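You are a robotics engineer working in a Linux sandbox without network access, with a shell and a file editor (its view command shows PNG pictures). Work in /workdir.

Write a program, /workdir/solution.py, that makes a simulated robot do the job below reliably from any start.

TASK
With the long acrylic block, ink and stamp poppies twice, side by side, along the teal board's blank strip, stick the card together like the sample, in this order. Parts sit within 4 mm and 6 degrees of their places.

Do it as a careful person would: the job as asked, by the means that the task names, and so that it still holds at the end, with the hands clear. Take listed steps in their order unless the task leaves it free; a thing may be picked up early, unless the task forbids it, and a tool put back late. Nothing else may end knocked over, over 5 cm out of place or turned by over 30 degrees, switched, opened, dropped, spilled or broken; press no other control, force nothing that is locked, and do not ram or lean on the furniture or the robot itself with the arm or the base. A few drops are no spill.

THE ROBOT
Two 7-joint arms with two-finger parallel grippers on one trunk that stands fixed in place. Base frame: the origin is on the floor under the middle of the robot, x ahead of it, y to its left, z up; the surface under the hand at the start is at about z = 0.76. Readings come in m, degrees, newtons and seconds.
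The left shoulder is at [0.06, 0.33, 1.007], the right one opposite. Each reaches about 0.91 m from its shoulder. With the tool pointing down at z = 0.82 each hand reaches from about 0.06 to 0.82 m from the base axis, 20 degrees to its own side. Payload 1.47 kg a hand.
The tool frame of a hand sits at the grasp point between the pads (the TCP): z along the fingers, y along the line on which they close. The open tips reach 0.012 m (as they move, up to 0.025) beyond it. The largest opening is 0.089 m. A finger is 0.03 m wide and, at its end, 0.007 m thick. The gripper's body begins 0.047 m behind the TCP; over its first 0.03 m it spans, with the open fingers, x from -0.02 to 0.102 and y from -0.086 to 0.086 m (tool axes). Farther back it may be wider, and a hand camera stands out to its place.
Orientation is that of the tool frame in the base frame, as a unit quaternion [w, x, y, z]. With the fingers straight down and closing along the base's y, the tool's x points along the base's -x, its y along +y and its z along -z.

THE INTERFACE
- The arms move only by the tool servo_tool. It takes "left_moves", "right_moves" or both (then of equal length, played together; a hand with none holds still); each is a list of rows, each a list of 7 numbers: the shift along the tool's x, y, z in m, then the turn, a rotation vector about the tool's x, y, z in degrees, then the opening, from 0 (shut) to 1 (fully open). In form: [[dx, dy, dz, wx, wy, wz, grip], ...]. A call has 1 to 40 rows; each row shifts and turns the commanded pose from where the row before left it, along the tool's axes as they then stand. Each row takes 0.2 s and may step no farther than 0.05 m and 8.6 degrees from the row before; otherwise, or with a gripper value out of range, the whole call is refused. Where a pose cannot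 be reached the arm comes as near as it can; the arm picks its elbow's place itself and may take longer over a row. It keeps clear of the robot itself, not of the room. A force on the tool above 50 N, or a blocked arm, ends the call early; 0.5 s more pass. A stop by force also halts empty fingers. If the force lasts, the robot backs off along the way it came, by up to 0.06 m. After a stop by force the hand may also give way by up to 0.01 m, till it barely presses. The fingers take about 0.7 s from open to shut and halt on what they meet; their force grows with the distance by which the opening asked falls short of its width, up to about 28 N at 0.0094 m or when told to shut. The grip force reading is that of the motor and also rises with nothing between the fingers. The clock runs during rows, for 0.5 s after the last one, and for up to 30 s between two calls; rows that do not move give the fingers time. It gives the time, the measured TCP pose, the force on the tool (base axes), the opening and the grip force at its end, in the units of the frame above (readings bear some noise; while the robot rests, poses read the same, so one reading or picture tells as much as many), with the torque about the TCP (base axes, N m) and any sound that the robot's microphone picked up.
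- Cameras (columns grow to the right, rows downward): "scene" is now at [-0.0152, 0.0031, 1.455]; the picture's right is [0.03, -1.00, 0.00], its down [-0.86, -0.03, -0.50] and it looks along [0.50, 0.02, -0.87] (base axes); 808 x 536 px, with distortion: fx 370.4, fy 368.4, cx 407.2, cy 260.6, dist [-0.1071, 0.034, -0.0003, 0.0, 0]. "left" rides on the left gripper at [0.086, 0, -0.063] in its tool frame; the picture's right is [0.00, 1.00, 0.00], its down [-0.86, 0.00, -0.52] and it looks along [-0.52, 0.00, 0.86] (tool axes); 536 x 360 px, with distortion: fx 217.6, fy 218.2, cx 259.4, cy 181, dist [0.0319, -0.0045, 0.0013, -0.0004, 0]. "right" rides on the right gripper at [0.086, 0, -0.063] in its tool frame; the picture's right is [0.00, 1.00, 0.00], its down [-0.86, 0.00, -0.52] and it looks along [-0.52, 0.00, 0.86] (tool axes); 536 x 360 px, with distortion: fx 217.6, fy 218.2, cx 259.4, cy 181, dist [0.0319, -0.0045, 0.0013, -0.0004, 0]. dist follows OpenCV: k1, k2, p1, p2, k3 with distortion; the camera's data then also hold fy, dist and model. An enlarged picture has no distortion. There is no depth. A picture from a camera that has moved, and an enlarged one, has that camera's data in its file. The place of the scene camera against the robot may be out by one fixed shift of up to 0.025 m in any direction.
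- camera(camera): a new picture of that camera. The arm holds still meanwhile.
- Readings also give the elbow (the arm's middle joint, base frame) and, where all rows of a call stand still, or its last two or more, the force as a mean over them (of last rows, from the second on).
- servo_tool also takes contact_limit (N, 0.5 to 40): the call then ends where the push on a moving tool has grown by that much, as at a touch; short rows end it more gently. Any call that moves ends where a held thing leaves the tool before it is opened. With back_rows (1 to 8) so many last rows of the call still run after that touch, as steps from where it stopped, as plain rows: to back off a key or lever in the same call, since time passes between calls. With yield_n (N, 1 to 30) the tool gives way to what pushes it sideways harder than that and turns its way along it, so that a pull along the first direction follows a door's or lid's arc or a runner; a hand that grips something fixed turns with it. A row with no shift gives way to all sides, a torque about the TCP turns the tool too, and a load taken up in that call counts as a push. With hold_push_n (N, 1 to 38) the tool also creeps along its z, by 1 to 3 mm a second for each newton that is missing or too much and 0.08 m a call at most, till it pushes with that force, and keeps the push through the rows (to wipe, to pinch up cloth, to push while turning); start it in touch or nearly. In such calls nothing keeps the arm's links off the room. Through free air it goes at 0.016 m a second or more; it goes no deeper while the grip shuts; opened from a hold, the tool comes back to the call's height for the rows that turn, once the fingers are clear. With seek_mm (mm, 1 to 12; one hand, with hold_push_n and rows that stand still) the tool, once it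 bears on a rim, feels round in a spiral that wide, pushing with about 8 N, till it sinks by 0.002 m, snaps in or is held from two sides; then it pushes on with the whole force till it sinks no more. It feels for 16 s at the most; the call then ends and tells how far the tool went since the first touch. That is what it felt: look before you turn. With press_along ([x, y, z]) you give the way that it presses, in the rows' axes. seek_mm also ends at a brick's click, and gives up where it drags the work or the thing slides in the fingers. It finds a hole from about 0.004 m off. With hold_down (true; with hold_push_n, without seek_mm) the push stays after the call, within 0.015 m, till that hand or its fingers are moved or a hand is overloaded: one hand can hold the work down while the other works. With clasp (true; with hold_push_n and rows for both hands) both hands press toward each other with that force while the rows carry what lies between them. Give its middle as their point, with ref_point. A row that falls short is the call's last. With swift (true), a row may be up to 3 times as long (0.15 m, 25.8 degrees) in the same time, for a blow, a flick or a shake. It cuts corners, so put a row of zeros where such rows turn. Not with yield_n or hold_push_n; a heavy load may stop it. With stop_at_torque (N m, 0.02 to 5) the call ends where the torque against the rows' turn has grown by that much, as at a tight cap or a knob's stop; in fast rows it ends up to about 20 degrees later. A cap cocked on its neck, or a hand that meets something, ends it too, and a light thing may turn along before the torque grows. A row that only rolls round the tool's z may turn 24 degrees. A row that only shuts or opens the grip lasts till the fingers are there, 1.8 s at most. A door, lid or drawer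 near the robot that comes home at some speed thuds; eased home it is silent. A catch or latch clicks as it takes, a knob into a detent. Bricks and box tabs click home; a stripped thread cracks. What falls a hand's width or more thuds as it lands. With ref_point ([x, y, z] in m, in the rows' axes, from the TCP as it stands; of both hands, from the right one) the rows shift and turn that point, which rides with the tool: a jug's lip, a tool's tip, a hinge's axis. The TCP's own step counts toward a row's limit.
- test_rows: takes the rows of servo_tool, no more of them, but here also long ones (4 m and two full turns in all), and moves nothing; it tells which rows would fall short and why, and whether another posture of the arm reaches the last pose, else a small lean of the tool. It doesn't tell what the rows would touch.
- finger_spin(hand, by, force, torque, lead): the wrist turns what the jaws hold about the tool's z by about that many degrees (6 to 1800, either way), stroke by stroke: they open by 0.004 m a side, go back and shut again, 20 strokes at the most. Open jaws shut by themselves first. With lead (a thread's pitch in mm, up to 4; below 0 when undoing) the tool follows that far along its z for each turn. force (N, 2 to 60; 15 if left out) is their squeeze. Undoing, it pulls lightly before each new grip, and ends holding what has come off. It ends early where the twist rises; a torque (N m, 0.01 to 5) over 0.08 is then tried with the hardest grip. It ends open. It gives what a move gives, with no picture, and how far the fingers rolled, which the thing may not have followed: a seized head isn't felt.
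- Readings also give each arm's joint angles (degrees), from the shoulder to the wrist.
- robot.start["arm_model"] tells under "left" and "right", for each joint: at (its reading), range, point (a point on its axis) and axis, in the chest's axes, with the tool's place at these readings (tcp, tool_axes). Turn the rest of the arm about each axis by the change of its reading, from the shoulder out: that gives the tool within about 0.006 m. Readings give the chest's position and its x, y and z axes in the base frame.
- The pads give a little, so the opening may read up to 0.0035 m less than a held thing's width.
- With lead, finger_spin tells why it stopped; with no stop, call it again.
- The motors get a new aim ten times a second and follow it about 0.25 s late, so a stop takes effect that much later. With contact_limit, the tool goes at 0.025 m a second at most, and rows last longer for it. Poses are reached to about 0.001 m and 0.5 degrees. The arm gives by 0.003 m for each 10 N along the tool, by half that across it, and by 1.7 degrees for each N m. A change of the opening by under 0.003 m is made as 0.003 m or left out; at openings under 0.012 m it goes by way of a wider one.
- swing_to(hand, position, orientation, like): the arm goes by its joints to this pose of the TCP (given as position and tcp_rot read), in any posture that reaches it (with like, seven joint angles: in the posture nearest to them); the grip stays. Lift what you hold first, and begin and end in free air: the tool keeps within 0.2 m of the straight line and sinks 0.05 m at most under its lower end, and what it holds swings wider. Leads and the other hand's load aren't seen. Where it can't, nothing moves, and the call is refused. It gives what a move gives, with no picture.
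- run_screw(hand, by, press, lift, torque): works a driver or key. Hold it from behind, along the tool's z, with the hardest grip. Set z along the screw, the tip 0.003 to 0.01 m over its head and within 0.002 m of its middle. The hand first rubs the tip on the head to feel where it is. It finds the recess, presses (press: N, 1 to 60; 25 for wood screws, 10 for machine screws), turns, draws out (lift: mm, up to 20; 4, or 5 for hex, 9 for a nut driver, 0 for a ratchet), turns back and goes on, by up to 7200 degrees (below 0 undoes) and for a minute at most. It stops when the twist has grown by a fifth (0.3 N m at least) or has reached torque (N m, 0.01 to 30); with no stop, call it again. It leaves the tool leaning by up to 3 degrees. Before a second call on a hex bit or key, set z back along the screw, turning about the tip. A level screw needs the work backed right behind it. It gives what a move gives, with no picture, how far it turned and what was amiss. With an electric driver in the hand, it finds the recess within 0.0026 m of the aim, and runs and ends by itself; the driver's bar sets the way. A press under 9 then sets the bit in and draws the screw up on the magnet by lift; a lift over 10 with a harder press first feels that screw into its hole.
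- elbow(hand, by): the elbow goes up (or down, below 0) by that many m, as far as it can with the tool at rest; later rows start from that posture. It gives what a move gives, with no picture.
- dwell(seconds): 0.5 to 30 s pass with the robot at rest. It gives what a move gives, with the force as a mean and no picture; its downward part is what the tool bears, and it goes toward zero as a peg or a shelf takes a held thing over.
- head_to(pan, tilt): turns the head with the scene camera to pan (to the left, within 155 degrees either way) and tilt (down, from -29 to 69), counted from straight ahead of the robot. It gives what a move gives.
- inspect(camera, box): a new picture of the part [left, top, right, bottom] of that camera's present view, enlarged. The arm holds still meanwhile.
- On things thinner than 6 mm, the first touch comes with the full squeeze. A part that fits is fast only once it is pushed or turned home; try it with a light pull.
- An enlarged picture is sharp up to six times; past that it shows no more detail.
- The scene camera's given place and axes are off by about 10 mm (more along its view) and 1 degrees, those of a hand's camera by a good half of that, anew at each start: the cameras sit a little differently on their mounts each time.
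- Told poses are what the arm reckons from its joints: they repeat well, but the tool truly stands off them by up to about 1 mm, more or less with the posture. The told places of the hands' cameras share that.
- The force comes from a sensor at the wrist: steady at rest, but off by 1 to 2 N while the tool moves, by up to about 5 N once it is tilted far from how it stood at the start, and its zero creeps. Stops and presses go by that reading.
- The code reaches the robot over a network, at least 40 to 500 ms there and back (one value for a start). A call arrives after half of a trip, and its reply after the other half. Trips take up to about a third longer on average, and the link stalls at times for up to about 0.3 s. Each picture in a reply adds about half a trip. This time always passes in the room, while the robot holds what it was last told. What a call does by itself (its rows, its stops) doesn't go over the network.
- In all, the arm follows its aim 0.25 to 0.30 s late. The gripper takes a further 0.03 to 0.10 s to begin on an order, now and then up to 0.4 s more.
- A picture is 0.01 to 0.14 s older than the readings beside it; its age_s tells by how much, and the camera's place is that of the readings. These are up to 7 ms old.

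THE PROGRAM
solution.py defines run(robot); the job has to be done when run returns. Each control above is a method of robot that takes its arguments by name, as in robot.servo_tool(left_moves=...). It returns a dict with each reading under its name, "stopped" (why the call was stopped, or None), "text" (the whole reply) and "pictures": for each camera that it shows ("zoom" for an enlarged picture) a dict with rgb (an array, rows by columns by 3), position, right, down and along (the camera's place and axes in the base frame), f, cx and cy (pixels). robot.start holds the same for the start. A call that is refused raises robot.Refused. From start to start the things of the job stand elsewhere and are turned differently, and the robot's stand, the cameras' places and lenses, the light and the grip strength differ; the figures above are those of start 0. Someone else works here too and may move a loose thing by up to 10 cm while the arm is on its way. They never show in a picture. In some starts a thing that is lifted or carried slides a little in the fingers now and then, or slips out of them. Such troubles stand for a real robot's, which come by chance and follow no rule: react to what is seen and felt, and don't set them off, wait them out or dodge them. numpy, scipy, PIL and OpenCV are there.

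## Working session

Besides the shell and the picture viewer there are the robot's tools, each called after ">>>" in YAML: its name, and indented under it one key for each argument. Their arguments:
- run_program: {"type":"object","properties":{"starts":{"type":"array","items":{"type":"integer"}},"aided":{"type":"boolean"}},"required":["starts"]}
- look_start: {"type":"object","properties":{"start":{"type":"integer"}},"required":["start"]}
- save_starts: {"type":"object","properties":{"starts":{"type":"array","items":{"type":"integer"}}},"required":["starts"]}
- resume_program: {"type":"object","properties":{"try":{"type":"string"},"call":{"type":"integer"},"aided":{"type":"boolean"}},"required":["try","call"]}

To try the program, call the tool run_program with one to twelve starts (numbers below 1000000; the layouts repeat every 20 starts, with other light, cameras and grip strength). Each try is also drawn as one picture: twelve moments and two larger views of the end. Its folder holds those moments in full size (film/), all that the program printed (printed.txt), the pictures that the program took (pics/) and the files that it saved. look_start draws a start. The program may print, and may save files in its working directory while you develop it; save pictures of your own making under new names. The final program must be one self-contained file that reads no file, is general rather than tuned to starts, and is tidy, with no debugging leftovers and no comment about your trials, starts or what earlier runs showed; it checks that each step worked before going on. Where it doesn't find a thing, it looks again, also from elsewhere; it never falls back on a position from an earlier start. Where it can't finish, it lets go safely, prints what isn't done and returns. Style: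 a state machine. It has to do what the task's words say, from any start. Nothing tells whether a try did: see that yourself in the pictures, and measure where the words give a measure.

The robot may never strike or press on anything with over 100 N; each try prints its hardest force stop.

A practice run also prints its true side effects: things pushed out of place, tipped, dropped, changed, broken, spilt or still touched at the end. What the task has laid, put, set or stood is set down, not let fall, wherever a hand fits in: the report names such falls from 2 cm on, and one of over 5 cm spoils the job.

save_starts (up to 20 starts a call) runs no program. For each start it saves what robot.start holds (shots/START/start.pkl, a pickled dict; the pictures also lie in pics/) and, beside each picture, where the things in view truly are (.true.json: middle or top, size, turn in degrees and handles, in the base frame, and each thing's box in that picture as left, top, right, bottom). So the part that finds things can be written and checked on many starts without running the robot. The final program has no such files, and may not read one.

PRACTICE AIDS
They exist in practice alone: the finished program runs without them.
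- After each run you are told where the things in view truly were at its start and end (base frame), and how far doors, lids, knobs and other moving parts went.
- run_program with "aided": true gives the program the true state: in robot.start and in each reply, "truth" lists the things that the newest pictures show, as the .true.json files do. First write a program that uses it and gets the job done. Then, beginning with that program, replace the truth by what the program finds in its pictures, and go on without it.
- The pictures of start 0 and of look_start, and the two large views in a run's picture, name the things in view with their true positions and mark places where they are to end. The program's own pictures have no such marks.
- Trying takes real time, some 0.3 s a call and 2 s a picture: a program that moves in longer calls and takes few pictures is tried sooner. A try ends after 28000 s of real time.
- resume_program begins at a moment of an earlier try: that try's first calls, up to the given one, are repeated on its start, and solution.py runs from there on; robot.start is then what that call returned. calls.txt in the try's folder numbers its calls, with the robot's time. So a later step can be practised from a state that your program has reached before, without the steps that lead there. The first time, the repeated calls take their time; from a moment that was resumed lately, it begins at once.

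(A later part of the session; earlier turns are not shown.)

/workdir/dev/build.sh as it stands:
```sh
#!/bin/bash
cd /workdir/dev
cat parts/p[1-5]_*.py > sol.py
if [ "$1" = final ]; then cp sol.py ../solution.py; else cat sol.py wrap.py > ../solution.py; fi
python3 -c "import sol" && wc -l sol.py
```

```bash
cd /workdir; cat dev/parts/p4_hand.py
```

```text
# ---------------------------------------------------------------- the hands

OPEN = 0.0888
GOOD_POSTURE = [25, -45, -50, 125, -35, 90, -110]
CAMERA_OUTLINE = rectangle(40, 50, (-82, 0))         # in the hand's frame
TIPS_OUTLINE = rectangle(12, 30)                     # the shut fingertips, closing along a
TIPS_EDGE = 4 * MM                                   # from their middle to the edge of their flat end


class Setback(Exception):
    """A step did not work out; the job recovers and tries it again."""


def tip_reach(opening):
    """How far the fingertips stand beyond the TCP: they swing on links 55 mm long."""
    return 0.055 * np.sqrt(1 - (0.6448 - (OPEN - opening) / 0.11) ** 2) - 0.029


def downward(yaw):
    return Rotation.from_euler('yz', (180, yaw), degrees=True)


class Hand:
    """An arm with its fingers pointing down. In the hand's flat frame they close along
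    the second axis, and the camera rides on the negative side of the first."""

    def __init__(self, robot, side):
        self.robot, self.side = robot, side
        self.sign = 1 if side == 'left' else -1
        self.reading = robot.start
        self.fix, self.level = np.zeros(6), 0.0      # corrections of its camera and its heights
        self.card = None                             # the card's pose as this hand sees it
        self.tare, self.parked, self.leaning = np.zeros(3), False, False
        self.opening, self.yaw = float(self.read('finger_gap')), 0.0
        self.follow()

    def read(self, name):
        return np.array(self.reading[f'{self.side}_{name}'], float)

    @property
    def position(self):
        return self.read('position') - (0, 0, self.level)

    @property
    def rotation(self):
        return Rotation.from_quat(np.roll(self.read('tcp_rot'), -1))

    @property
    def pose(self):
        x, y, _ = self.rotation.apply((-1, 0, 0))
        return Pose(self.position[:2], np.degrees(np.arctan2(y, x))).turned_towards(self.yaw, 360)

    @property
    def holding(self):
        return self.read('grasp_force') > 3 and self.read('finger_gap') > max(self.opening, 4 * MM)

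    @property
    def push(self):
        """The force on the tool, over what it read before the last touch."""
        return self.read('force') - self.tare

    def follow(self):
        """Take the measured pose as the commanded one, as the robot does after a stop."""
        self.aim, self.axes, self.yaw = self.position, self.rotation, self.pose.yaw

    def row_to(self, aim, axes):
        back = self.axes.inv()
        row = [*back.apply(aim - self.aim), *(back * axes).as_rotvec(degrees=True), min(self.opening / OPEN, 1.0)]
        self.aim, self.axes = aim, axes
        return [float(value) for value in row]

    def send(self, rows, **options):
        """Play rows; True if they ended at a touch that was asked for."""
        self.reading = self.robot.servo_tool(**{f'{self.side}_moves': rows}, **options)
        self.parked = False
        stopped = self.reading['stopped']
        if not stopped and np.linalg.norm(self.position - self.aim) < 0.015:
            return False
        self.follow()
        if stopped and 'contact_limit' in options and 'left the tool' not in stopped:
            return True
        raise Setback(stopped or f'the {self.side} arm fell short')

    def move(self, *waypoints, step=0.03):
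        """Go upright in straight lines through (pose, height) waypoints."""
        if self.leaning:
            self.lean(np.zeros(3))
        path = [np.r_[self.aim, self.yaw]]
        for pose, z in waypoints:
            goal = np.r_[pose.xy, z, pose.yaw]
            change = goal - path[-1]
            count = np.ceil(max(np.linalg.norm(change[:3]) / step, abs(change[3]) / 7, 1))
            path += list(np.linspace(path[-1], goal, int(count) + 1)[1:])
        for first in range(1, len(path), 24):
            stretch = path[first:first + 24]
            self.yaw = stretch[-1][3]
            self.send([self.row_to(point[:3], downward(point[3])) for point in stretch])

    def shift(self, by, **options):
        """Move without turning."""
        count = int(max(1, np.ceil(np.linalg.norm(by) / 0.03)))
        return self.send([self.row_to(self.aim + np.asarray(by) / count, self.axes) for _ in range(count)], **options)

    def lean(self, turn):
        """Tilt about the fingertips, by this rotation vector from upright."""
        reach = (0, 0, tip_reach(self.opening))
        tips = self.aim + self.axes.apply(reach)
        goal = Rotation.from_rotvec(turn, degrees=True) * downward(self.yaw)
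        halfway = Rotation.concatenate([self.axes, goal]).mean()
        self.leaning = True
        self.send([self.row_to(tips - axes.apply(reach), axes) for axes in (halfway, goal)])
        self.leaning = bool(np.any(turn))

    def rise_to(self, z):
        if self.aim[2] < z - MM:
            self.shift((0, 0, z - self.aim[2]))

    def set_opening(self, opening):
        self.opening = min(opening, OPEN)
        self.shift((0, 0, 0))

    def fly(self, pose, z, opening=None):
        """Go to a pose over the top of everything, unless it is close by."""
        cruise = max(z, self.aim[2], 0 if self.pose.close_to(pose, 0.02, 20) else TRAVEL_Z)
        self.rise_to(cruise)
        self.opening = self.opening if opening is None else min(opening, OPEN)
        self.move((pose, cruise), (pose, z), step=0.04)

    def settle(self, pose, z):
        """Go to a pose and make up for what the joints lag behind."""
        for _ in range(4):
            self.move((pose, z))
            lag, twist = self.position - self.aim, (self.rotation * self.axes.inv()).as_rotvec()
            if np.abs(lag).max() < 0.4 * MM and np.degrees(np.abs(twist).max()) < 0.3:
                return
            self.aim, self.axes = self.aim + 0.7 * lag, Rotation.from_rotvec(0.7 * twist) * self.axes

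    def touch(self, lowest):
        """Sink gently to the height lowest; True if the hand met something on the way."""
        self.tare = self.read('force')
        for _ in range(3):
            if not self.shift((0, 0, lowest - self.aim[2]), contact_limit=2.0):
                return False
            if self.push[2] > 0.25:
                break
        return True

    def press(self, force, seconds, rest=0.0):
        """From a touch, push down without dragging what lies beneath; then ease off to rest below the touch."""
        end = self.aim - (0, 0, rest)
        for _ in range(10):
            if self.push[2] > 0.92 * force:
                break
            self.shift(MM * np.r_[0.12 * self.push[:2], -0.3 * min(force - self.push[2], 5)])
        else:
            raise Setback('nothing bore the push')
        self.reading = self.robot.dwell(seconds=seconds)
        self.send([self.row_to(self.aim + (end - self.aim) / left, self.axes) for left in (3, 2, 1)])

    def dab(self, force):
        """From just above something, push it briefly with this force and rise again; True if it bore the push."""
        down, up = [-3] + [-0.4] * 22, [0, 3, 3]
        rows = [self.row_to(self.aim + (0, 0, step * MM), self.axes) for step in down + up]
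        without_touch = self.aim[2]
        self.send(rows, contact_limit=force, back_rows=len(up))
        self.follow()
        return self.position[2] > without_touch + 2 * MM

    def park(self):
        """Lift the hand and swing it aside, into a posture that suits the whole job."""
        if self.parked:
            return
        with suppress(Setback):
            self.rise_to(TRAVEL_Z)
        with suppress(Setback):
            self.move((Pose((0.35, 0.25 * self.sign), self.yaw), 1.08), step=0.04)
        position, yaw = [0.35, 0.5 * self.sign, 1.08], 90.0 * self.sign
        self.reading = self.robot.swing_to(hand=self.side, position=position, like=GOOD_POSTURE,
                                           orientation=np.roll(downward(yaw).as_quat(), 1).tolist())
        self.yaw, self.parked = yaw, True
        self.follow()

    def look(self):
        """A view from this hand's camera, without its fingers."""
        picture = self.robot.camera(camera=self.side)['pictures'][self.side]
        view = View({**picture, 'position': np.subtract(picture['position'], (0, 0, self.level))}, self.fix)
        gap = self.read('finger_gap')
        tip = tip_reach(gap)
        finger = np.array([(x, y, z) for half, thick, z in ((0.014, 0.009, tip), (0.018, 0.016, tip - 0.03),
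                                                            (0.02, 0.03, -0.06))
                           for x in (-half, half) for y in (gap / 2, gap / 2 + thick)])
        for side in (1, -1):
            view.hide(self.position + self.rotation.apply(finger * (1, side, 1)))
        return view
```

```bash
cd /workdir; sed -n 322,382p dev/parts/p5_job.py; cat dev/parts/p3_things.py
```

```text
            card, quality = match(view, pattern, Pose((0.45, 0)), BOARD_Z, 0.35, 30)
            if quality >= pattern.least:
                return card
        raise Setback('the teal board is not in sight')

    def calibrate_hand(self, hand):
        """Feel the card's height, then fit the camera's mount to views of the card from three sides."""
        hand.fly(hand.card * spot(0, 0, 90 * hand.sign), 1.0, OPEN)
        card, quality = match(hand.look(), self.card_pattern, hand.card, CARD_Z, 0.08, 10)
        if quality < self.card_pattern.least:
            raise Setback('the card is not in sight')
        z = CARD_Z + tip_reach(0)
        hand.fly(card * spot(-10, 0, 90 * hand.sign), z + 0.025, 0)
        if not hand.touch(z - 0.02):
            raise Setback('the card was not felt')
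        hand.level += hand.position[2] - z
        hand.follow()
        hand.rise_to(z + 0.02)
        sightings = []
        for turn, z in ((90, 0.85), (90, 0.935), (170, 0.935), (10, 0.935)):
            hand.fly(card * spot(-10, 0, turn * hand.sign), z, OPEN)
            view = View(hand.look().picture)
            pose, quality = match(view, self.card_pattern, card, CARD_Z, 0.05, 10)
            if quality >= self.card_pattern.least:
                sightings.append((view, pose))
        fix, card, agreement = fit_camera(sightings) if len(sightings) >= 3 else (None, None, 0)
        if agreement < 0.6:
            raise Setback('the views of the card do not agree')
        hand.fix, hand.card = fix, card

    def card_has_moved(self, hand, view):
        """Over the card, bring its pose up to date from a view; True if it was far off."""
        old = hand.card
        if depth_in(CARD_OUTLINE, old.local(hand.pose.xy)) < 0:
            return False
        for part in self.parts:
            if part.held is None:
                self.hide_part(view, hand, part)
        card = fit_card(view, old) or self.seek_card(hand)
        for either in (self.left, self.right):
            either.card = card * old.inverse() * either.card
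        for part in self.parts:
            if part is not self.thing:
                part.pose = card * old.inverse() * part.pose
        return not card.close_to(old, 4 * MM, 3)

    def seek_card(self, hand):
        """Find the card anew, from high above."""
        card = hand.card
        for reach, turn in ((0.12, 30), (0.02, 5)):
            hand.fly(card * spot(-10, 0, 90 * hand.sign), TRAVEL_Z)
            view = self.look_past_load(hand)
            card, quality = match(view, self.card_pattern, card, CARD_Z, reach, turn)
        if quality < self.card_pattern.least:
            raise Setback('the card is not in sight')
        return fit_card(view, card) or card

    def head_view(self, pose, half):
        """An enlarged picture from the head of the square around a pose."""
        whole = View(self.robot.camera(camera='scene')['pictures']['scene'])
        corners = whole.project(lift(pose.xy + rectangle(2, 2) / MM * half, BOARD_Z))
# ---------------------------------------------------------------- the things of the job

CARD_OUTLINE = rectangle(108, 139.7)
BOARD_OUTLINE = rectangle(210, 510, (40, 0))         # in the card's frame, like the easel
EASEL_OUTLINE = rectangle(72, 152, (109, 0))
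BLOCK_OUTLINE = rectangle(59, 148)
STRIP_OUTLINE = rectangle(57, 140)
BORDER_OUTLINE = rectangle(10, 140)
BANNER_OUTLINE = np.array([(-10, -32), (0, -27), (10, -32), (10, 32), (0, 27), (-10, 32)]) * MM
POPPY_OUTLINE = circle(12.6, degrees=np.arange(0, 360, 36))
PETALS_OUTLINE = np.vstack([circle(6.6, rot2(turn) @ (6.7, 0), turn + np.linspace(-72, 72, 9))
                            for turn in range(0, 360, 72)])
CENTRE_OUTLINE = circle(6)
LABEL_OUTLINE = np.array([(-25, -35), (-16.5, -37.2), (1.5, -38), (17.7, -27.4), (24.7, -9.2),
                          (24.5, 11.3), (18, 26), (2.5, 38), (-25, 35.3)]) * MM
FELT_OUTLINE = rectangle(47, 75)

# The stamp's picture is a line of grass under flowers, given as (a, b, radius).
# The upper flowers are drawn differently on the stamp's label.
GRASS_OUTLINE = rectangle(2, 67, (-22.3, 0))
LOW_FLOWERS = [(-12.1, 24, 3.8), (-11.8, 7.5, 3.8), (-11.8, -6.7, 3.8), (-12, -23.5, 3.8), (-0.4, 30.3, 5.3),
               (-2.8, 15.1, 5), (1.9, 0.2, 6), (-2.7, -14.4, 5), (-0.2, -29.6, 5.3)]
PRINT_FLOWERS = LOW_FLOWERS + [(11, 21.3, 5.8), (16.6, 7.7, 6.2), (16.6, -6.7, 6.2), (11, -20.7, 6.2)]
LABEL_FLOWERS = LOW_FLOWERS + [(11.5, 14.3, 6.5), (16.5, -4, 5.5), (15.7, -17.7, 5), (10.8, -26.7, 4.5)]
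PRINT_PLACES = [spot(0, 33.5), spot(0, -33.5)]       # in the strip's frame


def draw_poppies(pattern, flowers, paper, ink):
    for a, b, radius in flowers:
        for size, value in ((radius + 0.3, ink), (radius - 0.3, paper), (0.4 * radius, ink)):
            pattern.paint(circle(size, (a, b)), value)
    pattern.paint(GRASS_OUTLINE, (paper + ink) / 2)
    return pattern


def label_pattern():
    pattern = Pattern(brightness, LABEL_OUTLINE, 3 * MM, 0.3 * MM, blur=1 * MM, least=0.45)
    pattern.weights, pattern.values = np.maximum(pattern.weights, pattern.inside), 0.3 + 0.7 * pattern.inside
    return draw_poppies(pattern, LABEL_FLOWERS, 1.0, -1.0)


def print_pattern():
    pattern = Pattern(inked, rectangle(48, 66), 3 * MM, 0.3 * MM, blur=0.8 * MM, least=0.4)
    pattern.weights, pattern.values = pattern.inside, np.zeros_like(pattern.values)
    return draw_poppies(pattern, PRINT_FLOWERS, 0.0, 1.0)


def photo_pattern(view, outline, pose, z):
    """The ink marks within an outline, just as they look in this view."""
    pattern = Pattern(inked, 0.95 * outline, 4 * MM, blur=0.7 * MM, least=0.7)
    pattern.values, clear = view.plan(inked, pose, z, pattern.half, pattern.cell)
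    pattern.weights = pattern.inside * clear
    return pattern


@dataclass(eq=False)
class Thing:
    """Something flat that a hand has to find."""
    name: str
    hand: 'Hand'
    pattern: Pattern
    outline: np.ndarray
    symmetry: int                # it looks the same again after this turn; 0 if it is round
    pose: Pose                   # where it was last seen or is expected
    base: float                  # the height that it rests at
    face: float = PAPER          # how far above its base the pattern lies
    thickness: float = PAPER
    bite: float = 8.4 * MM       # how far under its top the fingertips grip it, so that it may slide a little
    place: Pose = None           # where the sample has it, in the card's frame
    beneath: 'Thing' = None      # the part that it goes on, if not on the card itself
    press_spots: tuple = (0,)    # in mm along b
    slack: int = 0               # how far from its middle it may be gripped, in mm along b
    flats: tuple = (0,)          # the directions across which it can be gripped
    stand: Pose = None           # where it lay ready, in the card's frame
    held: Pose = None            # while in the fingers: its pose in the hand's frame ...
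    hang: float = 0.0            # ... and how far its base hangs under the TCP
    stuck: bool = False
    brushed: bool = False
    picks: int = 0
    nudges: int = 0
    wipes: int = 0
    failed_grips: list = field(default_factory=list)

    @property
    def width(self):
        return np.ptp(self.outline, axis=0).min()

    @property
    def depth(self):
        """How far it or the fingertips that hold it reach under the TCP."""
        return max(self.hang, tip_reach(self.width))

    @property
    def ends(self):
        """Where along b the fingertips can push its ends sideways."""
        b = max(self.outline[:, 1].max() - 22 * MM, 0)
        return {b, -b}

    @property
    def place_z(self):
        return CARD_Z + (PAPER if self.beneath else 0)

    def find_in(self, view, near, base, reach, turn):
        """Its pose in a view, if it lies within reach and turn of near, and the quality of the match."""
        pose, quality = match(view, self.pattern, near, base + self.face, reach, min(turn, self.symmetry / 2))
        if quality < self.pattern.least:
            return None, quality
        return pose.turned_towards(near.yaw, self.symmetry or 360), quality

    def grips(self):
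        """Poses of the hand, in this thing's frame, from which the fingers close across its width."""
        return [spot(0, b, flat + side) for b in range(-self.slack, self.slack + 1, 5)
                for flat in self.flats for side in (90, -90)]


def card_parts(card, left, right):
    """The parts in the order of assembly: where they lie ready, and where the sample has them."""
    def part(name, hand, colour, outline, symmetry, stand, place, looks=None, **details):
        pattern = Pattern(colour, outline if looks is None else looks, 3 * MM, least=0.67)
        return Thing(name, hand, pattern, outline, symmetry, card * stand, STAND_Z, place=place, stand=stand, **details)

    border = dict(press_spots=(35, -35), slack=60)
    flower = dict(looks=PETALS_OUTLINE, flats=(18, 54, 90, 126, 162))
    poppies = [part('orange poppy', left, orange, POPPY_OUTLINE, 72, spot(48, 126), spot(-40, -52), **flower),
               part('red poppy', left, red, POPPY_OUTLINE, 72, spot(48, 198), spot(-40, -21), **flower)]
    return [
        part('strip', right, white, STRIP_OUTLINE, 180, spot(-8, -172), spot(13.5, 0),
             press_spots=(35, -35), slack=40),
        part('lower border', right, red, BORDER_OUTLINE, 180, spot(70, -172), spot(-20.5, 0), **border),
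        part('upper border', right, red, BORDER_OUTLINE, 180, spot(112, -172), spot(47.5, 0), **border),
        *poppies,
        part('banner', left, green, BANNER_OUTLINE, 180, spot(108, 160), spot(-40, 32), slack=25),
        *(part(f"{poppy.name}'s centre", left, black, CENTRE_OUTLINE, 0, spot(-64, 0) * poppy.stand, poppy.place,
               beneath=poppy, thickness=5 * MM, bite=6 * MM, flats=range(0, 180, 15)) for poppy in poppies),
    ]
```

```bash
cd /workdir; cat dev/parts/p1_geometry.py dev/parts/p2_vision.py
```

```text
"""Stamp two poppy prints on the blank strip, then stick the card together like the sample.

Flat things are described in their own frame: axis a points to the top of the finished
card, axis b to its left. Sizes in the drawings are in mm, everything else is in m,
degrees and N. The job itself is the state machine `Job` at the end of the file.
"""
from contextlib import suppress
from dataclasses import dataclass, field
from enum import Enum, auto

import cv2
import numpy as np
from scipy.optimize import least_squares
from scipy.spatial.transform import Rotation

MM = 0.001

# Heights in the base frame. Each hand ties its own readings to them by touching the card.
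TABLE_Z = 0.760
LABEL_Z = 0.764          # back of the stamp, seen through the block
BOARD_Z = 0.771
CARD_Z = 0.7726
FELT_Z = 0.778
STAND_Z = 0.7788         # top of the little stands that hold the parts ready
EASEL_Z = 0.892
TRAVEL_Z = 0.94          # an empty hand clears the easel here
PAPER = 0.0024           # thickness of a part with its sticky foam


# ---------------------------------------------------------------- plane geometry

def rot2(degrees):
    c, s = np.cos(np.radians(degrees)), np.sin(np.radians(degrees))
    return np.array([[c, -s], [s, c]])


def wrap(degrees, period=360.0):
    return (degrees + period / 2) % period - period / 2


def lift(xy, z):
    xy = np.asarray(xy, float)
    return np.concatenate([xy, np.broadcast_to(z, xy.shape[:-1])[..., None]], axis=-1)


def prism(outline, low, high):
    return np.vstack([lift(outline, low), lift(outline, high)])


def rectangle(a, b, centre=(0, 0)):
    return (np.array([[-a, -b], [a, -b], [a, b], [-a, b]]) / 2 + centre) * MM


def circle(radius, centre=(0, 0), degrees=np.arange(0, 360, 10)):
    turn = np.radians(degrees)
    return (radius * np.stack([np.cos(turn), np.sin(turn)], axis=1) + centre) * MM


def depth_in(outline, xy):
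    """How far a point lies inside an outline; negative outside."""
    return cv2.pointPolygonTest(np.float32(outline / MM), tuple(float(v) for v in xy / MM), True) * MM


def edge_points(outline, spacing):
    """Points along an anticlockwise outline, with their outward normals."""
    points, normals = [], []
    for p, q in zip(outline, np.roll(outline, -1, axis=0)):
        length = np.linalg.norm(q - p)
        if length > 0:
            count = max(1, int(length / spacing))
            points += [p + (q - p) * (i + 0.5) / count for i in range(count)]
            normals += [np.array([q[1] - p[1], p[0] - q[0]]) / length] * count
    return np.array(points), np.array(normals)


def clearance(outline, others):
    """The least gap between an outline and others; negative where they overlap."""
    points = np.vstack([outline, edge_points(outline, 2 * MM)[0]])
    return min((-depth_in(other, point) for other in others for point in points), default=1.0)


class Pose:
    """Place and turn of a flat thing. p * q is q, given in p's frame, seen from outside."""

    def __init__(self, xy=(0, 0), yaw=0.0):
        self.xy, self.yaw = np.array(xy, float), float(yaw)

    def at(self, local):
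        return self.xy + np.asarray(local, float) @ rot2(self.yaw).T

    def local(self, xy):
        return (np.asarray(xy, float) - self.xy) @ rot2(self.yaw)

    def inverse(self):
        return Pose(self.local((0, 0)), -self.yaw)

    def __mul__(self, other):
        return Pose(self.at(other.xy), self.yaw + other.yaw)

    def distance(self, other):
        return float(np.linalg.norm(self.xy - other.xy))

    def close_to(self, other, distance, degrees, period=360.0):
        return self.distance(other) <= distance and abs(wrap(self.yaw - other.yaw, period)) <= degrees

    def turned_towards(self, yaw, period):
        """The same pose of a symmetric thing, named by the turn that is nearest to yaw."""
        return Pose(self.xy, yaw + wrap(self.yaw - yaw, period))


def spot(a, b, yaw=0.0):
    return Pose((a * MM, b * MM), yaw)


# ---------------------------------------------------------------- colours

def ramp(value, low, high):
    return np.clip((value - low) / (high - low), 0, 1)


def warmth(rgb):
    return (rgb[..., 0] - rgb[..., 1]) / (rgb[..., 0] + rgb[..., 1] + 10)


def yellowness(rgb):
    return (rgb[..., 1] - rgb[..., 2]) / (rgb[..., 1] + rgb[..., 2] + 10)


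def teal(rgb):
    return ramp(warmth(rgb), -0.05, -0.17) * ramp(rgb.max(axis=-1), 30, 60)


def pale(rgb):
    return ramp(warmth(rgb), -0.17, -0.04) * ramp(rgb.max(axis=-1), 30, 70)


def white(rgb):
    return pale(rgb) * ramp(yellowness(rgb), 0.12, 0.05)


def red(rgb):
    return ramp(warmth(rgb) - np.maximum(yellowness(rgb), 0), 0.08, 0.35)


def orange(rgb):
    return ramp(yellowness(rgb), 0.08, 0.33) * ramp(warmth(rgb), -0.1, 0.05)


def green(rgb):
    return ramp(yellowness(rgb), 0.04, 0.22) * ramp(warmth(rgb), -0.02, -0.14)


def black(rgb):
    return ramp(rgb.max(axis=-1), 120, 50) * ramp(np.abs(warmth(rgb)), 0.2, 0.08)


def navy(rgb):
    rgb = cv2.GaussianBlur(rgb, (0, 0), 0.8)
    return ramp(warmth(rgb) + yellowness(rgb), -0.08, -0.3) * ramp(rgb.max(axis=-1), 150, 100)


def brightness(rgb):
    return rgb[..., 2] / 128


def inked(rgb):
    """Thin dark marks, whatever the light on the paper around them."""
    grey = rgb.mean(axis=-1)
    return 2 * (1 - grey / (cv2.morphologyEx(grey, cv2.MORPH_CLOSE, np.ones((13, 13))) + 5))


# ---------------------------------------------------------------- pictures

class View:
    """A picture with its camera. fix corrects the told mount: a shift and a rotation vector."""

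    def __init__(self, picture, fix=np.zeros(6)):
        self.picture = picture
        told = np.array([picture['right'], picture['down'], picture['along']], float).T
        self.origin = np.array(picture['position'], float) + told @ fix[:3]
        self.axes = told @ Rotation.from_rotvec(fix[3:]).as_matrix()
        self.focal = np.array([picture['f'], picture.get('fy', picture['f'])], float)
        self.centre = np.array([picture['cx'], picture['cy']], float)
        self.dist = np.array(picture.get('dist', np.zeros(5)), float)
        self.clear = np.ones(picture['rgb'].shape[:2], np.uint8)

    def project(self, points):
        seen = (points - self.origin) @ self.axes
        flat = np.clip(seen[..., :2] / np.maximum(seen[..., 2:], 1e-3), -1.8, 1.8)
        x, y = flat[..., 0], flat[..., 1]
        k1, k2, p1, p2, k3 = self.dist
        r2 = x * x + y * y
        radial = 1 + r2 * (k1 + r2 * (k2 + r2 * k3))
        bent = np.stack([x * radial + 2 * p1 * x * y + p2 * (r2 + 2 * x * x),
                         y * radial + 2 * p2 * x * y + p1 * (r2 + 2 * y * y)], axis=-1)
        return bent * self.focal + self.centre

    def ground(self, pixels, z):
        """Where the rays through these pixels meet the level z."""
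        flat = ((pixels - self.centre) / self.focal).reshape(-1, 1, 2)
        rays = lift(cv2.undistortPoints(flat, np.eye(3), self.dist).reshape(-1, 2), 1.0) @ self.axes.T
        return self.origin[:2] + rays[:, :2] * ((z - self.origin[2]) / rays[:, 2:])

    def hide(self, corners):
        """Leave the convex body with these corners out of all measurements."""
        body = (corners[:, None] + (corners - corners[:, None]) * np.linspace(0, 1, 9)[:, None, None, None])
        body = body.reshape(-1, 3)
        body = body[(body - self.origin) @ self.axes[:, 2] > 0.005]
        if len(body) >= 3:
            cv2.fillConvexPoly(self.clear, cv2.convexHull(self.project(body).astype(np.int32)), 0)

    def sample(self, colour, points, blur=0.0):
        """A colour measure at a 2-D array of points, and which of them are in sight."""
        pixels = self.project(points).astype(np.float32)
        measure = colour(self.picture['rgb'].astype(np.float32)).astype(np.float32)
        if blur:
            distance = np.linalg.norm(points.mean(axis=(0, 1)) - self.origin)
            measure = cv2.GaussianBlur(measure, (0, 0), blur * self.focal[0] / distance)
        return (cv2.remap(measure, pixels, None, cv2.INTER_LINEAR),
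                cv2.remap(self.clear, pixels, None, cv2.INTER_NEAREST).astype(np.float32))

    def plan(self, colour, pose, z, half, cell, blur=0.0):
        """The level z around a pose as seen from above; columns run along a, rows along b."""
        a, b = (np.arange(-n, n + 1) * cell for n in np.broadcast_to(half, 2))
        return self.sample(colour, lift(pose.at(np.stack(np.meshgrid(a, b), axis=-1)), z), blur)


class Pattern:
    """How a flat thing looks from above in one colour measure: values, and where they count."""

    def __init__(self, colour, outline, band, cell=0.25 * MM, blur=0.5 * MM, least=0.6):
        """A filled outline, judged within band of its edge; a match must reach the quality least."""
        self.colour, self.band, self.cell, self.blur, self.least = colour, band, cell, blur, least
        self.extent = np.abs(outline).max(axis=0) + band
        self.half = np.ceil(self.extent / cell).astype(int)
        self.values = np.zeros(2 * self.half[::-1] + 1, np.float32)
        self.paint(outline, 1.0)
        inside = self.values.astype(np.uint8)
        from_edge = sum(cv2.distanceTransform(side, cv2.DIST_L2, 3) for side in (inside, 1 - inside))
        self.inside = self.values.copy()
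        self.weights = np.float32(from_edge * cell <= band)

    def paint(self, outline, value):
        corners = np.round((outline / self.cell + self.half) * 16).astype(np.int32)
        cv2.fillPoly(self.values, [corners], value, shift=4)

    def resampled(self, cell, blur):
        half = np.ceil(self.extent / cell).astype(int)
        scale = self.cell / cell
        shrink = np.column_stack([np.eye(2) * scale, half - self.half * scale])
        soft = [cv2.GaussianBlur(self.values, (0, 0), blur / self.cell),
                cv2.GaussianBlur(self.weights, (0, 0), 0.4 / scale)]
        return half, [cv2.warpAffine(layer, shrink, tuple(int(n) for n in 2 * half + 1)) for layer in soft]


def correlate(image, clear, values, weights):
    """Normalised correlation over the pixels in sight, for every shift of the pattern."""
    def total(layer, kernel):
        return cv2.matchTemplate(layer, kernel, cv2.TM_CCORR)

    values = values - np.float32(np.average(values, weights=weights))
    count = total(clear, weights) + 1e-3
    image_sum, pattern_sum = total(clear * image, weights), total(clear, weights * values)
    image_spread = total(clear * image ** 2, weights) - image_sum ** 2 / count
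    pattern_spread = total(clear, weights * values ** 2) - pattern_sum ** 2 / count
    shared = total(clear * image, weights * values) - image_sum * pattern_sum / count
    spread = np.maximum(pattern_spread * (image_spread + 0.004 * count), 1e-6)
    in_sight = pattern_spread / np.sum(weights * values ** 2)
    return shared / np.sqrt(spread) * ramp(in_sight, 0.2, 0.4)


def best_pose(view, pattern, near, z, reach, turn, cell):
    """One pass over all shifts within reach and all turns within turn, on a grid of cell."""
    blur = max(0.6 * cell, pattern.blur)
    half, (values, weights) = pattern.resampled(cell, blur)
    shifts = int(np.ceil(reach / cell))
    radius = int(np.hypot(*half) + 1.42 * shifts) + 1
    layers = view.plan(pattern.colour, near, z, radius, cell, 0.8 * blur)
    step = np.degrees(1.5 / np.hypot(*half))
    steps = int(np.ceil(turn / step))
    best = Pose(near.xy, near.yaw), -1.0
    for yaw in np.linspace(-turn, turn, 2 * steps + 1):
        turned = np.column_stack([rot2(yaw), radius - rot2(yaw) @ (half + shifts)])
        size = tuple(int(n) for n in 2 * (half + shifts) + 1)
        image, clear = (cv2.warpAffine(layer, turned, size, flags=cv2.INTER_LINEAR | cv2.WARP_INVERSE_MAP)
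                        for layer in layers)
        _, quality, _, peak = cv2.minMaxLoc(correlate(image, clear, values, weights))
        if quality > best[1]:
            best = near * Pose(yaw=yaw) * Pose((np.array(peak) - shifts) * cell), quality
    return best, step


def match(view, pattern, near, z, reach, turn):
    """The pose at level z where the pattern fits best, from coarse to fine, and how well it fits."""
    cell = max(min(reach / 8, pattern.band / 2), pattern.cell)
    while True:
        (near, quality), step = best_pose(view, pattern, near, z, reach, turn, cell)
        if cell <= pattern.cell:
            return near, quality
        reach, turn, cell = 2 * cell, min(turn, 1.5 * step), max(cell / 2.5, pattern.cell)


def find_edges(view, card, points, normals, reach):
    """Where the pale card gives way to teal near these points of its outline,
    which of them are in sight, and which of those show a sound edge."""
    points, normals = card.at(points), normals @ rot2(card.yaw).T
    steps = np.linspace(-reach, reach, 41)
    lines = lift(points[:, None] + steps[:, None] * normals[:, None], CARD_Z)
    profile, clear = view.sample(lambda rgb: rgb[..., 0], lines)
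    fall = -np.gradient(cv2.GaussianBlur(profile, (9, 1), 1.5), axis=1)
    around_peak = np.abs(np.arange(len(steps)) - fall.argmax(axis=1)[:, None]) <= 8
    weight = np.maximum(fall - 0.5 * fall.max(axis=1)[:, None], 0) * around_peak + 1e-12
    offset = weight @ steps / weight.sum(axis=1)
    in_sight = clear.all(axis=1)
    sound = in_sight & (np.abs(offset) < 0.85 * reach) & (profile[:, 0] > 1.2 * profile[:, -1])
    return points + offset[:, None] * normals, in_sight, sound


def fit_card(view, near):
    """The card's exact pose from its edges; None unless both long and short ones bear it out."""
    points, normals = edge_points(CARD_OUTLINE, 1.5 * MM)
    change = np.zeros(3)

    def gaps(x):
        return np.sum(((near * spot(*x)).local(found) - points) * normals, axis=1) / MM

    for reach in (3.5 * MM, 1.5 * MM):
        found, in_sight, sound = find_edges(view, near * spot(*change), points, normals, reach)
        change = least_squares(lambda x: np.r_[gaps(x)[sound], 0.3 * x], change, loss='cauchy', f_scale=0.4).x
    agree = sound & (np.abs(gaps(change)) < 0.7)
    if all(np.sum(agree & side) >= max(4, np.sum(in_sight & side) / 2) for side in np.abs(normals.T) > 0.5):
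        return near * spot(*change)
    return None


def fit_camera(sightings):
    """From (view, rough pose) of the card seen several ways: the camera's fix, the card's
    pose, and the share of its edge that agrees with them."""
    points, normals = edge_points(CARD_OUTLINE, 3 * MM)
    views, poses = zip(*sightings)
    fix, card = np.zeros(6), poses[-1]
    for reach in (8 * MM, 4 * MM, 2.5 * MM):
        edges = []
        for view, pose in zip(views, poses):
            view = View(view.picture, fix)
            found, _, sound = find_edges(view, pose, points, normals, reach)
            if sound.sum() > 10:
                edges.append((view.picture, view.project(lift(found[sound], CARD_Z)), sound))

        def misfit(x):
            pose = Pose(x[6:8], x[8])
            gaps = [np.sum((pose.local(View(picture, x[:6]).ground(pixels, CARD_Z)) - points[sound])
                           * normals[sound], axis=1) / MM for picture, pixels, sound in edges]
            return np.concatenate(gaps + [x[:3] / 0.01, x[3:6] / 0.02])

        fit = least_squares(misfit, np.r_[fix, card.xy, card.yaw], loss='cauchy', f_scale=0.4,
                            x_scale=[1e-3] * 8 + [0.1])
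        fix, card = fit.x[:6], Pose(fit.x[6:8], fit.x[8])
        poses = [card] * len(views)
    return fix, card, np.sum(np.abs(fit.fun) < 0.6) / (len(points) * len(views))
```

```bash
cd /workdir; cat dev/wrap.py; cat dev/sum.sh; ls runs | tail -20; nproc
```

```text
# ======== development wrapper
import time as _time, pickle as _pickle
_log = open('log.txt', 'w')
def _L(*a):
    print(*a, file=_log); _log.flush()
Pose.__repr__ = lambda s: f'({s.xy[0]*1000:.1f},{s.xy[1]*1000:.1f},{s.yaw:.1f})'
class _Spy:
    def __init__(s, robot):
        s._r = robot; s.start = robot.start; s.Refused = robot.Refused; s.n = 0; s.pics = 0; s.T = {}; s.clock = 0; s.note(robot.start)
    def note(s, r):
        seen = {}
        for t in r.get('truth', []) or []:
            if t['name'] == 'cream card base': s.card = t
            seen.setdefault(t['name'], []).append((*[round(v * 1000) for v in t['centre']], round(t.get('yaw') or 0), round(t.get('tilt') or 0)))
        for k, vs in seen.items():
            old = s.T.setdefault(k, [])
            for v in vs:
                if not any(np.abs(np.subtract(v, o)).max() < (1 if 'acrylic' not in k and 'pad' not in k else 3) for o in old[-6:]):
                    if any(w in k for w in ('acrylic','blank strip','border','banner','poppy c','paper poppy','easel','teal','cream')) or k=='black ink pad': _L(f'      true {k}: {v}')
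                    old.append(v)
    def __getattr__(s, name):
        def call(**kw):
            r = getattr(s._r, name)(**kw); s.n += 1
            s.clock = r.get('clock', s.clock)
            if name in ('camera', 'inspect'): s.pics += 1; _L(f'   pic {s.pics} call {s.n}')
            if r.get('stopped') and 'changed by' not in r['stopped']: _L('   STOP', s.n, r['stopped'])
            for l in r['text'].split('\n'):
                if 'sound' in l or 'heard' in l or 'microphone' in l: _L('   SOUND', l[:150])
            s.note(r); return r
        return call
def _trace(cls, name, before=None, after=None):
    f = getattr(cls, name)
    def g(self, *a, **k):
        if before: before(self, *a, **k)
        try: r = f(self, *a, **k)
        except Setback as e:
            if before: _L('   SETBACK', name, e)
            raise
        if after: after(self, r, *a, **k)
        return r
    setattr(cls, name, g)
for _s in State:
    if _s is not State.DONE:
        _trace(Job, _s.name.lower(), lambda j, _n=_s.name: _L(f'{_n} {j.to_do[0].name if j.to_do else ""} call {j.robot.n} t {j.robot.clock} cpu {_time.process_time():.0f}'))
_r1 = lambda v: np.round(v, 1).tolist()
_trace(Thing, 'find_in', None, lambda t, r, view, near, base, reach, turn: _L(f'   see {t.name} {r[0]} q {r[1]:.2f} near {near} base {base*1000:.1f}' + (f' card {t.hand.card.inverse()*r[0]}' if r[0] else '')))
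_trace(Hand, 'settle', None, lambda h, r, pose, z: _L(f'   settle off {_r1((h.position-lift(pose.xy,z))*1000)} yaw {h.pose.yaw-pose.yaw:.1f} n {h.robot.n} j7 {h.read("joint angles")[6]}'))
_trace(Hand, 'touch', None, lambda h, r, low: _L(f'   touch {r} at {_r1(h.position*1000)} tip {(h.position[2]-tip_reach(h.read("finger_gap")))*1000:.1f} low {low*1000:.1f} F {_r1(h.read("force")-h.tare)}'))
_trace(Hand, 'set_opening', None, lambda h, r, o: _L(f'   open {o*1000:.1f} gap {h.read("finger_gap")*1000:.1f} gf {h.read("grasp_force")} at {_r1(h.position*1000)} F {h.read("force").tolist()}'))
_trace(Job, 'calibrate_hand', None, lambda j, r, h: _L(f'   cal {h.side} {h.card} level {h.level*1000:.1f} fix {_r1(h.fix*1000)}'))
_held = lambda j, r, t=None: (t := t or j.block) and _L(f'   held {t.held} hang {t.hang*1000:.1f} gap {t.hand.read("finger_gap")*1000:.1f} gf {t.hand.read("grasp_force")}')
_trace(Job, 'measure_grip', None, _held); _trace(Job, 'watch_block', None, _held)
_trace(Job, 'aim_for', None, lambda j, r, t: _L(f'   aim {t.hand.card.inverse()*r}'))
_press = Hand.press
def _p(h, force, seconds, rest=0.0):
    send, p0, out = h.send, h.position, []
    def s2(rows, **k):
        r = send(rows, **k); out.append(f'{_r1((h.position-p0)*1000)}{_r1(h.read("force")-h.tare)}'); return r
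    h.send = s2
    try: _press(h, force, seconds, rest)
    finally: del h.send; _L('   press', len(out), ' '.join(out[-2:]).replace(', ', ','))
Hand.press = _p
_match = match
def match(view, pattern, near, z, reach, turn):
    r = _match(view, pattern, near, z, reach, turn)
    if pattern.colour in (pale, teal) or pattern.least == 0.4: _L(f'   match {pattern.colour.__name__} {r[0]} rel {near.inverse()*r[0]} q {r[1]:.2f}')
    if turn == 0 and reach < MM: _L(f'   lift {z*1000:.1f} q {r[1]:.2f}')
    return r
_trace(Job, 'stays_behind', None, lambda j, r, p, m: r or _L('   CLING'))
_trace(Hand, 'dab', None, lambda h, r, f: _L(f'   dab {r} tip {(h.position[2]-tip_reach(0))*1000:.1f} {h.reading["text"][:200]!r}'))
def _final(job, robot):
    if 'truth' not in robot.start: return
    r = job.robot.camera(camera='scene'); c = job.robot.card; card = Pose(c['centre'][:2], c['yaw'] + 90); out = []
    goals = {'blank strip': [(13.5, 0)], 'red dotted border': [(47.5, 0), (-20.5, 0)], 'green banner': [(-40, 32)], 'red paper poppy': [(-40, -21)],
             'orange paper poppy': [(-40, -52)], 'black poppy centre': [(-40, -21), (-40, -52)]}
    for t in r['truth']:
        if t['name'] in goals:
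            p = card.local(t['centre'][:2]) * 1000; g = min(goals[t['name']], key=lambda g: np.linalg.norm(p - g))
            out.append(f"{t['name'].split()[0][:3]}{t['name'].split()[-1][:3]} {p[0]-g[0]:.0f},{p[1]-g[1]:.0f},{t['yaw']-c['yaw']:.0f},z{t['centre'][2]*1000-772:.0f}")
    _L('FINAL card', c['centre'], c['yaw'], '|', ' | '.join(out))
def run(robot):
    job = Job(_Spy(robot))
    try: job.run()
    finally:
        try: _final(job, robot)
        except Exception as e: _L('no final', repr(e))
        _L('END', job.robot.n, job.robot.pics, job.robot.clock)
        _pickle.dump({h.side: (h.fix, h.level, h.card and (h.card.xy, h.card.yaw)) for h in (job.left, job.right)}, open('cal.pkl', 'wb'))
_fit = fit_card
def fit_card(view, near):
    r = _fit(view, near); _L(f'   cardfit {r} rel {r and near.inverse()*r}'); return r
_find = Job.find
def _f(j):
    r = _find(j); t = j.thing
    if t.place is not None and t.base < STAND_Z - MM:
        o = [j.seen_by(t.hand, p).at(p.outline) for p in j.parts if p.stuck and p is not t and p is not t.beneath and not p.beneath]
        _L(f'   LAID {t.name} pressed {t.stuck} err {(t.hand.card*t.place).inverse()*t.pose} gap {clearance(t.pose.at(t.outline), o)*1000:.1f}')
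    return r
Job.find = _f
_shift = Hand.shift
def _sh(h, by, **k):
    r = _shift(h, by, **k)
    if k.get('contact_limit') == 3.0: _L(f'   sweep {_r1(np.asarray(by)*1000)} stop {r} at {_r1(h.card.local(h.position[:2])*1000)} z {h.position[2]*1000-25.3:.1f} F {_r1(h.push)}')
    return r
Hand.shift = _sh
def _bonds(j):
    h = j.left; out = []
    names = {'strip': 'blank strip', 'lower border': 'red dotted border', 'banner': 'green banner', 'red poppy': 'red paper poppy', 'orange poppy': 'orange paper poppy'}
    def rel(p):
        T = j.robot._r.camera(camera='left')['truth']; c = [t for t in T if t['name'] == 'cream card base'][0]; card = Pose(c['centre'][:2], c['yaw'] + 90)
        qs = [card.local(t['centre'][:2]) for t in T if t['name'] == names.get(p.name, 'black poppy centre')]
        return min(qs, key=lambda q: np.linalg.norm(q - p.place.xy)) * 1000 if qs else np.full(2, np.nan)
    h.fly(h.card * spot(-30, 0, 90), 0.83, 0)
    for p in (j.parts[6], j.parts[7], j.parts[5], j.parts[3], j.parts[4], j.parts[1], j.parts[0]):
        if not p.stuck: continue
        j.to_do = [p]; p.hand = h if p.hand is h else p.hand
        pose = j.seen_by(h, p); R = rot2(h.card.yaw)
        if p.slack >= 40: start, d = pose.xy + R @ (-3 * MM * (p.slack > 40), 87 * MM), -R[:, 1]
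        else: start, d = pose.xy + R @ (-(p.width / 2 + 8.5 * MM), 0), R[:, 0]
        h.rise_to(0.815); h.move((Pose(start, h.yaw), 0.815)); a = rel(p)
        h.settle(Pose(start, h.yaw), p.base + p.thickness + 4 * MM + tip_reach(0)); hit = h.touch(p.base + 1.2 * MM + tip_reach(0)); F = []
        h.shift(lift(1.5 * MM * d, 0))
        for k in range(18 * (not hit)):
            h.shift(lift(0.35 * MM * d, 0)); F.append(round(float(-h.push[:2] @ d), 1))
            if F[-1] > 0.8: break
        h.shift(lift(-3 * MM * d, 0)); h.rise_to(0.815); b = rel(p)
        out.append(f"{p.name[:3]}{'C' if p.beneath else ''} {'HIT' if hit else 'ok' if F[-1] > 0.8 else 'FREE'} {len(F)} {max(F, default=0)} d{np.linalg.norm(b - a):.0f}")
    j.to_do = []; _L('BONDS', ' | '.join(out)); h.park()
BOND_TEST = True
_final0 = _final
def _final(job, robot):
    _final0(job, robot)
    if BOND_TEST and 'truth' in robot.start: _bonds(job)
#!/bin/bash
for d in /workdir/runs/$1_start*; do echo "== $(basename $d)"; grep -E "^FINAL|^BONDS|^END|SETBACK|CLING|cal |no final|SOUND" $d/log.txt | cut -c1-230; grep "match inked" $d/log.txt | tail -2 | sed 's/.*rel/   print/' | tr '\n' ' '; echo; done
056_start14
056_start8
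056_start9
057_start14
058_start14
059_start14
060_start14
061_start14
062_start14
063_start14
064_start10
064_start15
064_start16
064_start17
065_start10
065_start15
065_start16
065_start17
066_start10
067_start10
2
```

```bash
cd /workdir; dev/sum.sh 065 | grep -E "==|FINAL|BONDS|CLING"; dev/sum.sh 056 | grep -E "==|BONDS"; dev/sum.sh 067 | grep -E "==|FINAL|BONDS|CLING"; cat dev/resume_probe.py | head -80; dev/build.sh final
```

```text
== 065_start10
FINAL card [0.343, -0.04, 0.772] -90.0 | blastr 0,0,-1,z2 | redbor -2,0,-1,z2 | redbor 1,0,-1,z2 | greban 1,0,0,z2 | redpop -1,0,-1,z2 | orapop -2,-1,-2,z2 | blacen -0,-1,1,z5 | blacen -0,-1,0,z5
BONDS oraC ok 4 1.7 d0 | redC ok 9 2.3 d2 | ban ok 3 1.0 d0 | ora ok 3 1.1 d0 | red ok 14 1.5 d0 | low FREE 18 0.2 d4 | str ok 11 2.4 d0
== 065_start15
FINAL card [0.294, 0.06, 0.772] -90.0 | blastr 2,0,1,z2 | redbor -0,-1,1,z2 | redbor 2,-1,1,z2 | greban 0,-1,2,z2 | redpop 0,-1,1,z2 | orapop 1,-1,2,z2 | blacen 1,-2,-1,z5 | blacen 1,-2,0,z5
BONDS oraC ok 11 1.2 d1 | redC ok 4 1.3 d1 | ban ok 9 1.1 d1 | ora ok 14 0.9 d0 | red ok 5 0.9 d0 | low FREE 18 0.4 d5 | str ok 4 2.9 d0
== 065_start16
   CLING
FINAL card [0.392, 0.059, 0.772] -90.0 | blastr 1,1,0,z2 | redbor -2,0,0,z2 | redbor 2,1,0,z2 | greban -0,1,0,z2 | redpop -1,0,-2,z2 | orapop -1,0,-1,z2 | blacen -1,-1,0,z5 | blacen -0,0,1,z5
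BONDS oraC ok 9 2.2 d0 | redC ok 15 1.0 d2 | ban ok 8 1.0 d0 | ora FREE 18 0.5 d0 | red ok 15 1.2 d0 | low FREE 18 0.3 d5 | str ok 2 1.8 d0
== 065_start17
FINAL card [0.396, 0.01, 0.772] -90.0 | blastr 0,1,-2,z2 | redbor -2,1,-2,z2 | redbor 2,-1,-2,z2 | greban 1,1,0,z2 | redpop -1,-1,-1,z2 | orapop -2,-1,-1,z2 | blacen -0,0,-5,z5 | blacen -0,-1,-1,z5
BONDS oraC ok 4 1.4 d1 | redC ok 13 1.5 d5 | ban ok 1 0.9 d0 | ora ok 4 1.6 d0 | red ok 13 1.0 d1 | low FREE 18 0.3 d5 | str ok 2 2.4 d0
== 056_start10
== 056_start11
BONDS oraC ok 6 d4 | redC FREE 9 d5 | ban ok 3 d1 | ora ok 8 d0 | red ok 8 d1 | low ok 7 d5 | str FREE 9 d7
== 056_start13
BONDS oraC ok 5 d0 | redC ok 6 d1 | ban ok 7 d0 | ora ok 6 d0 | red ok 7 d0 | low FREE 8 d6 | str ok 2 d0
== 056_start14
BONDS oraC ok 5 d2 | redC FREE 8 d5 | ban ok 4 d0 | ora ok 5 d1 | red ok 9 d0 | low FREE 9 d6 | str FREE 8 d7
== 056_start8
BONDS oraC ok 6 d1 | redC ok 6 d1 | ban ok 7 d0 | ora ok 6 d0 | red ok 6 d0 | low ok 4 d1 | str ok 3 d0
== 056_start9
BONDS oraC ok 7 d5 | redC FREE 9 d4 | ban ok 5 d0 | ora ok 9 d0 | red ok 9 d0 | low ok 2 d1 | str FREE 9 d7
== 067_start10
FINAL card [0.343, -0.04, 0.772] -90.0 | blastr 0,0,-1,z2 | redbor -3,-1,-1,z2 | redbor 2,0,-1,z2 | greban -0,0,1,z2 | redpop -1,0,-2,z2 | orapop -2,-1,-2,z2 | blacen -1,1,0,z5 | blacen -0,0,0,z5
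BONDS oraC FREE 18 0.2 d3 | redC ok 11 1.1 d1 | ban ok 9 1.5 d0 | ora FREE 18 0.5 d4 | red ok 14 1.7 d1 | low ok 12 2.5 d1 | str FREE 18 0.3 d4

def _survey(j):
    for h in (j.left, j.right):
        h.fix, h.level, card = CAL[h.side]; h.card = Pose(*card); h.yaw = 90 * h.sign; h.follow()
    j.left.parked = True
    j.parts = card_parts(j.right.card, j.left, j.right); j.strip = j.parts[0]
    for p in j.parts: p.pose = p.hand.card * p.stand
    s = j.strip; s.pose, s.base, s.stuck = j.right.card * s.place * spot(*STRIP_ERR), CARD_Z, True
    j.block = Thing('acrylic block', j.right, label_pattern(), BLOCK_OUTLINE, 360, Pose(), TABLE_Z)
    l = j.parts[1]; l.pose, l.base = j.right.card * l.place * spot(-1.7, 0.1, -0.9), CARD_Z
    j.to_do = j.parts[1:]; j.prints = 2; j.calibrated = True
    return State.FIND
Job.survey = _survey

def _probe(j, h, p, label):
    R = rot2(h.card.yaw); pose = j.seen_by(h, p); d = -R[:, 1]
    start = pose.xy + R @ (-3 * MM if p is j.parts[1] else 1 * MM, 87.5 * MM)
    h.rise_to(0.83); h.set_opening(0); yaw = Pose(start, h.card.yaw + 90).turned_towards(h.yaw, 180).yaw
    h.move((Pose(start, yaw), 0.83)); h.settle(Pose(start, yaw), p.base + p.thickness + 4 * MM + tip_reach(0)); hit = h.touch(p.base + 1.2 * MM + tip_reach(0)); F = []
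    for k in range(20 * (not hit)):
        h.shift(lift(0.3 * MM * d, 0)); F.append(round(float(-h.push[:2] @ d), 1))
        if F[-1] > 0.8: break
    h.shift(lift(-3 * MM * d, 0)); h.rise_to(0.83)
    _L('PROBE', p.name, label, 'HIT' if hit else 'BOND' if F[-1] > 0.8 else 'FREE', len(F), max(F, default=0))
_next, _lay = Job.next, Job.lay
def _n(j):
    _probe(j, j.thing.hand, j.parts[1], 'after pressing ' + j.thing.name); return _next(j)
def _l(j):
    r = _lay(j)
    if r is State.FIND and j.thing.hand is j.left and not j.thing.beneath: _probe(j, j.thing.hand, j.parts[1], 'after laying ' + j.thing.name)
    return r
Job.next, Job.lay = _n, _l
_fin = Job.finish
def _finish(j):
    _probe(j, j.left, j.parts[2], 'end'); return _fin(j)
Job.finish = _finish
1366 sol.py
```

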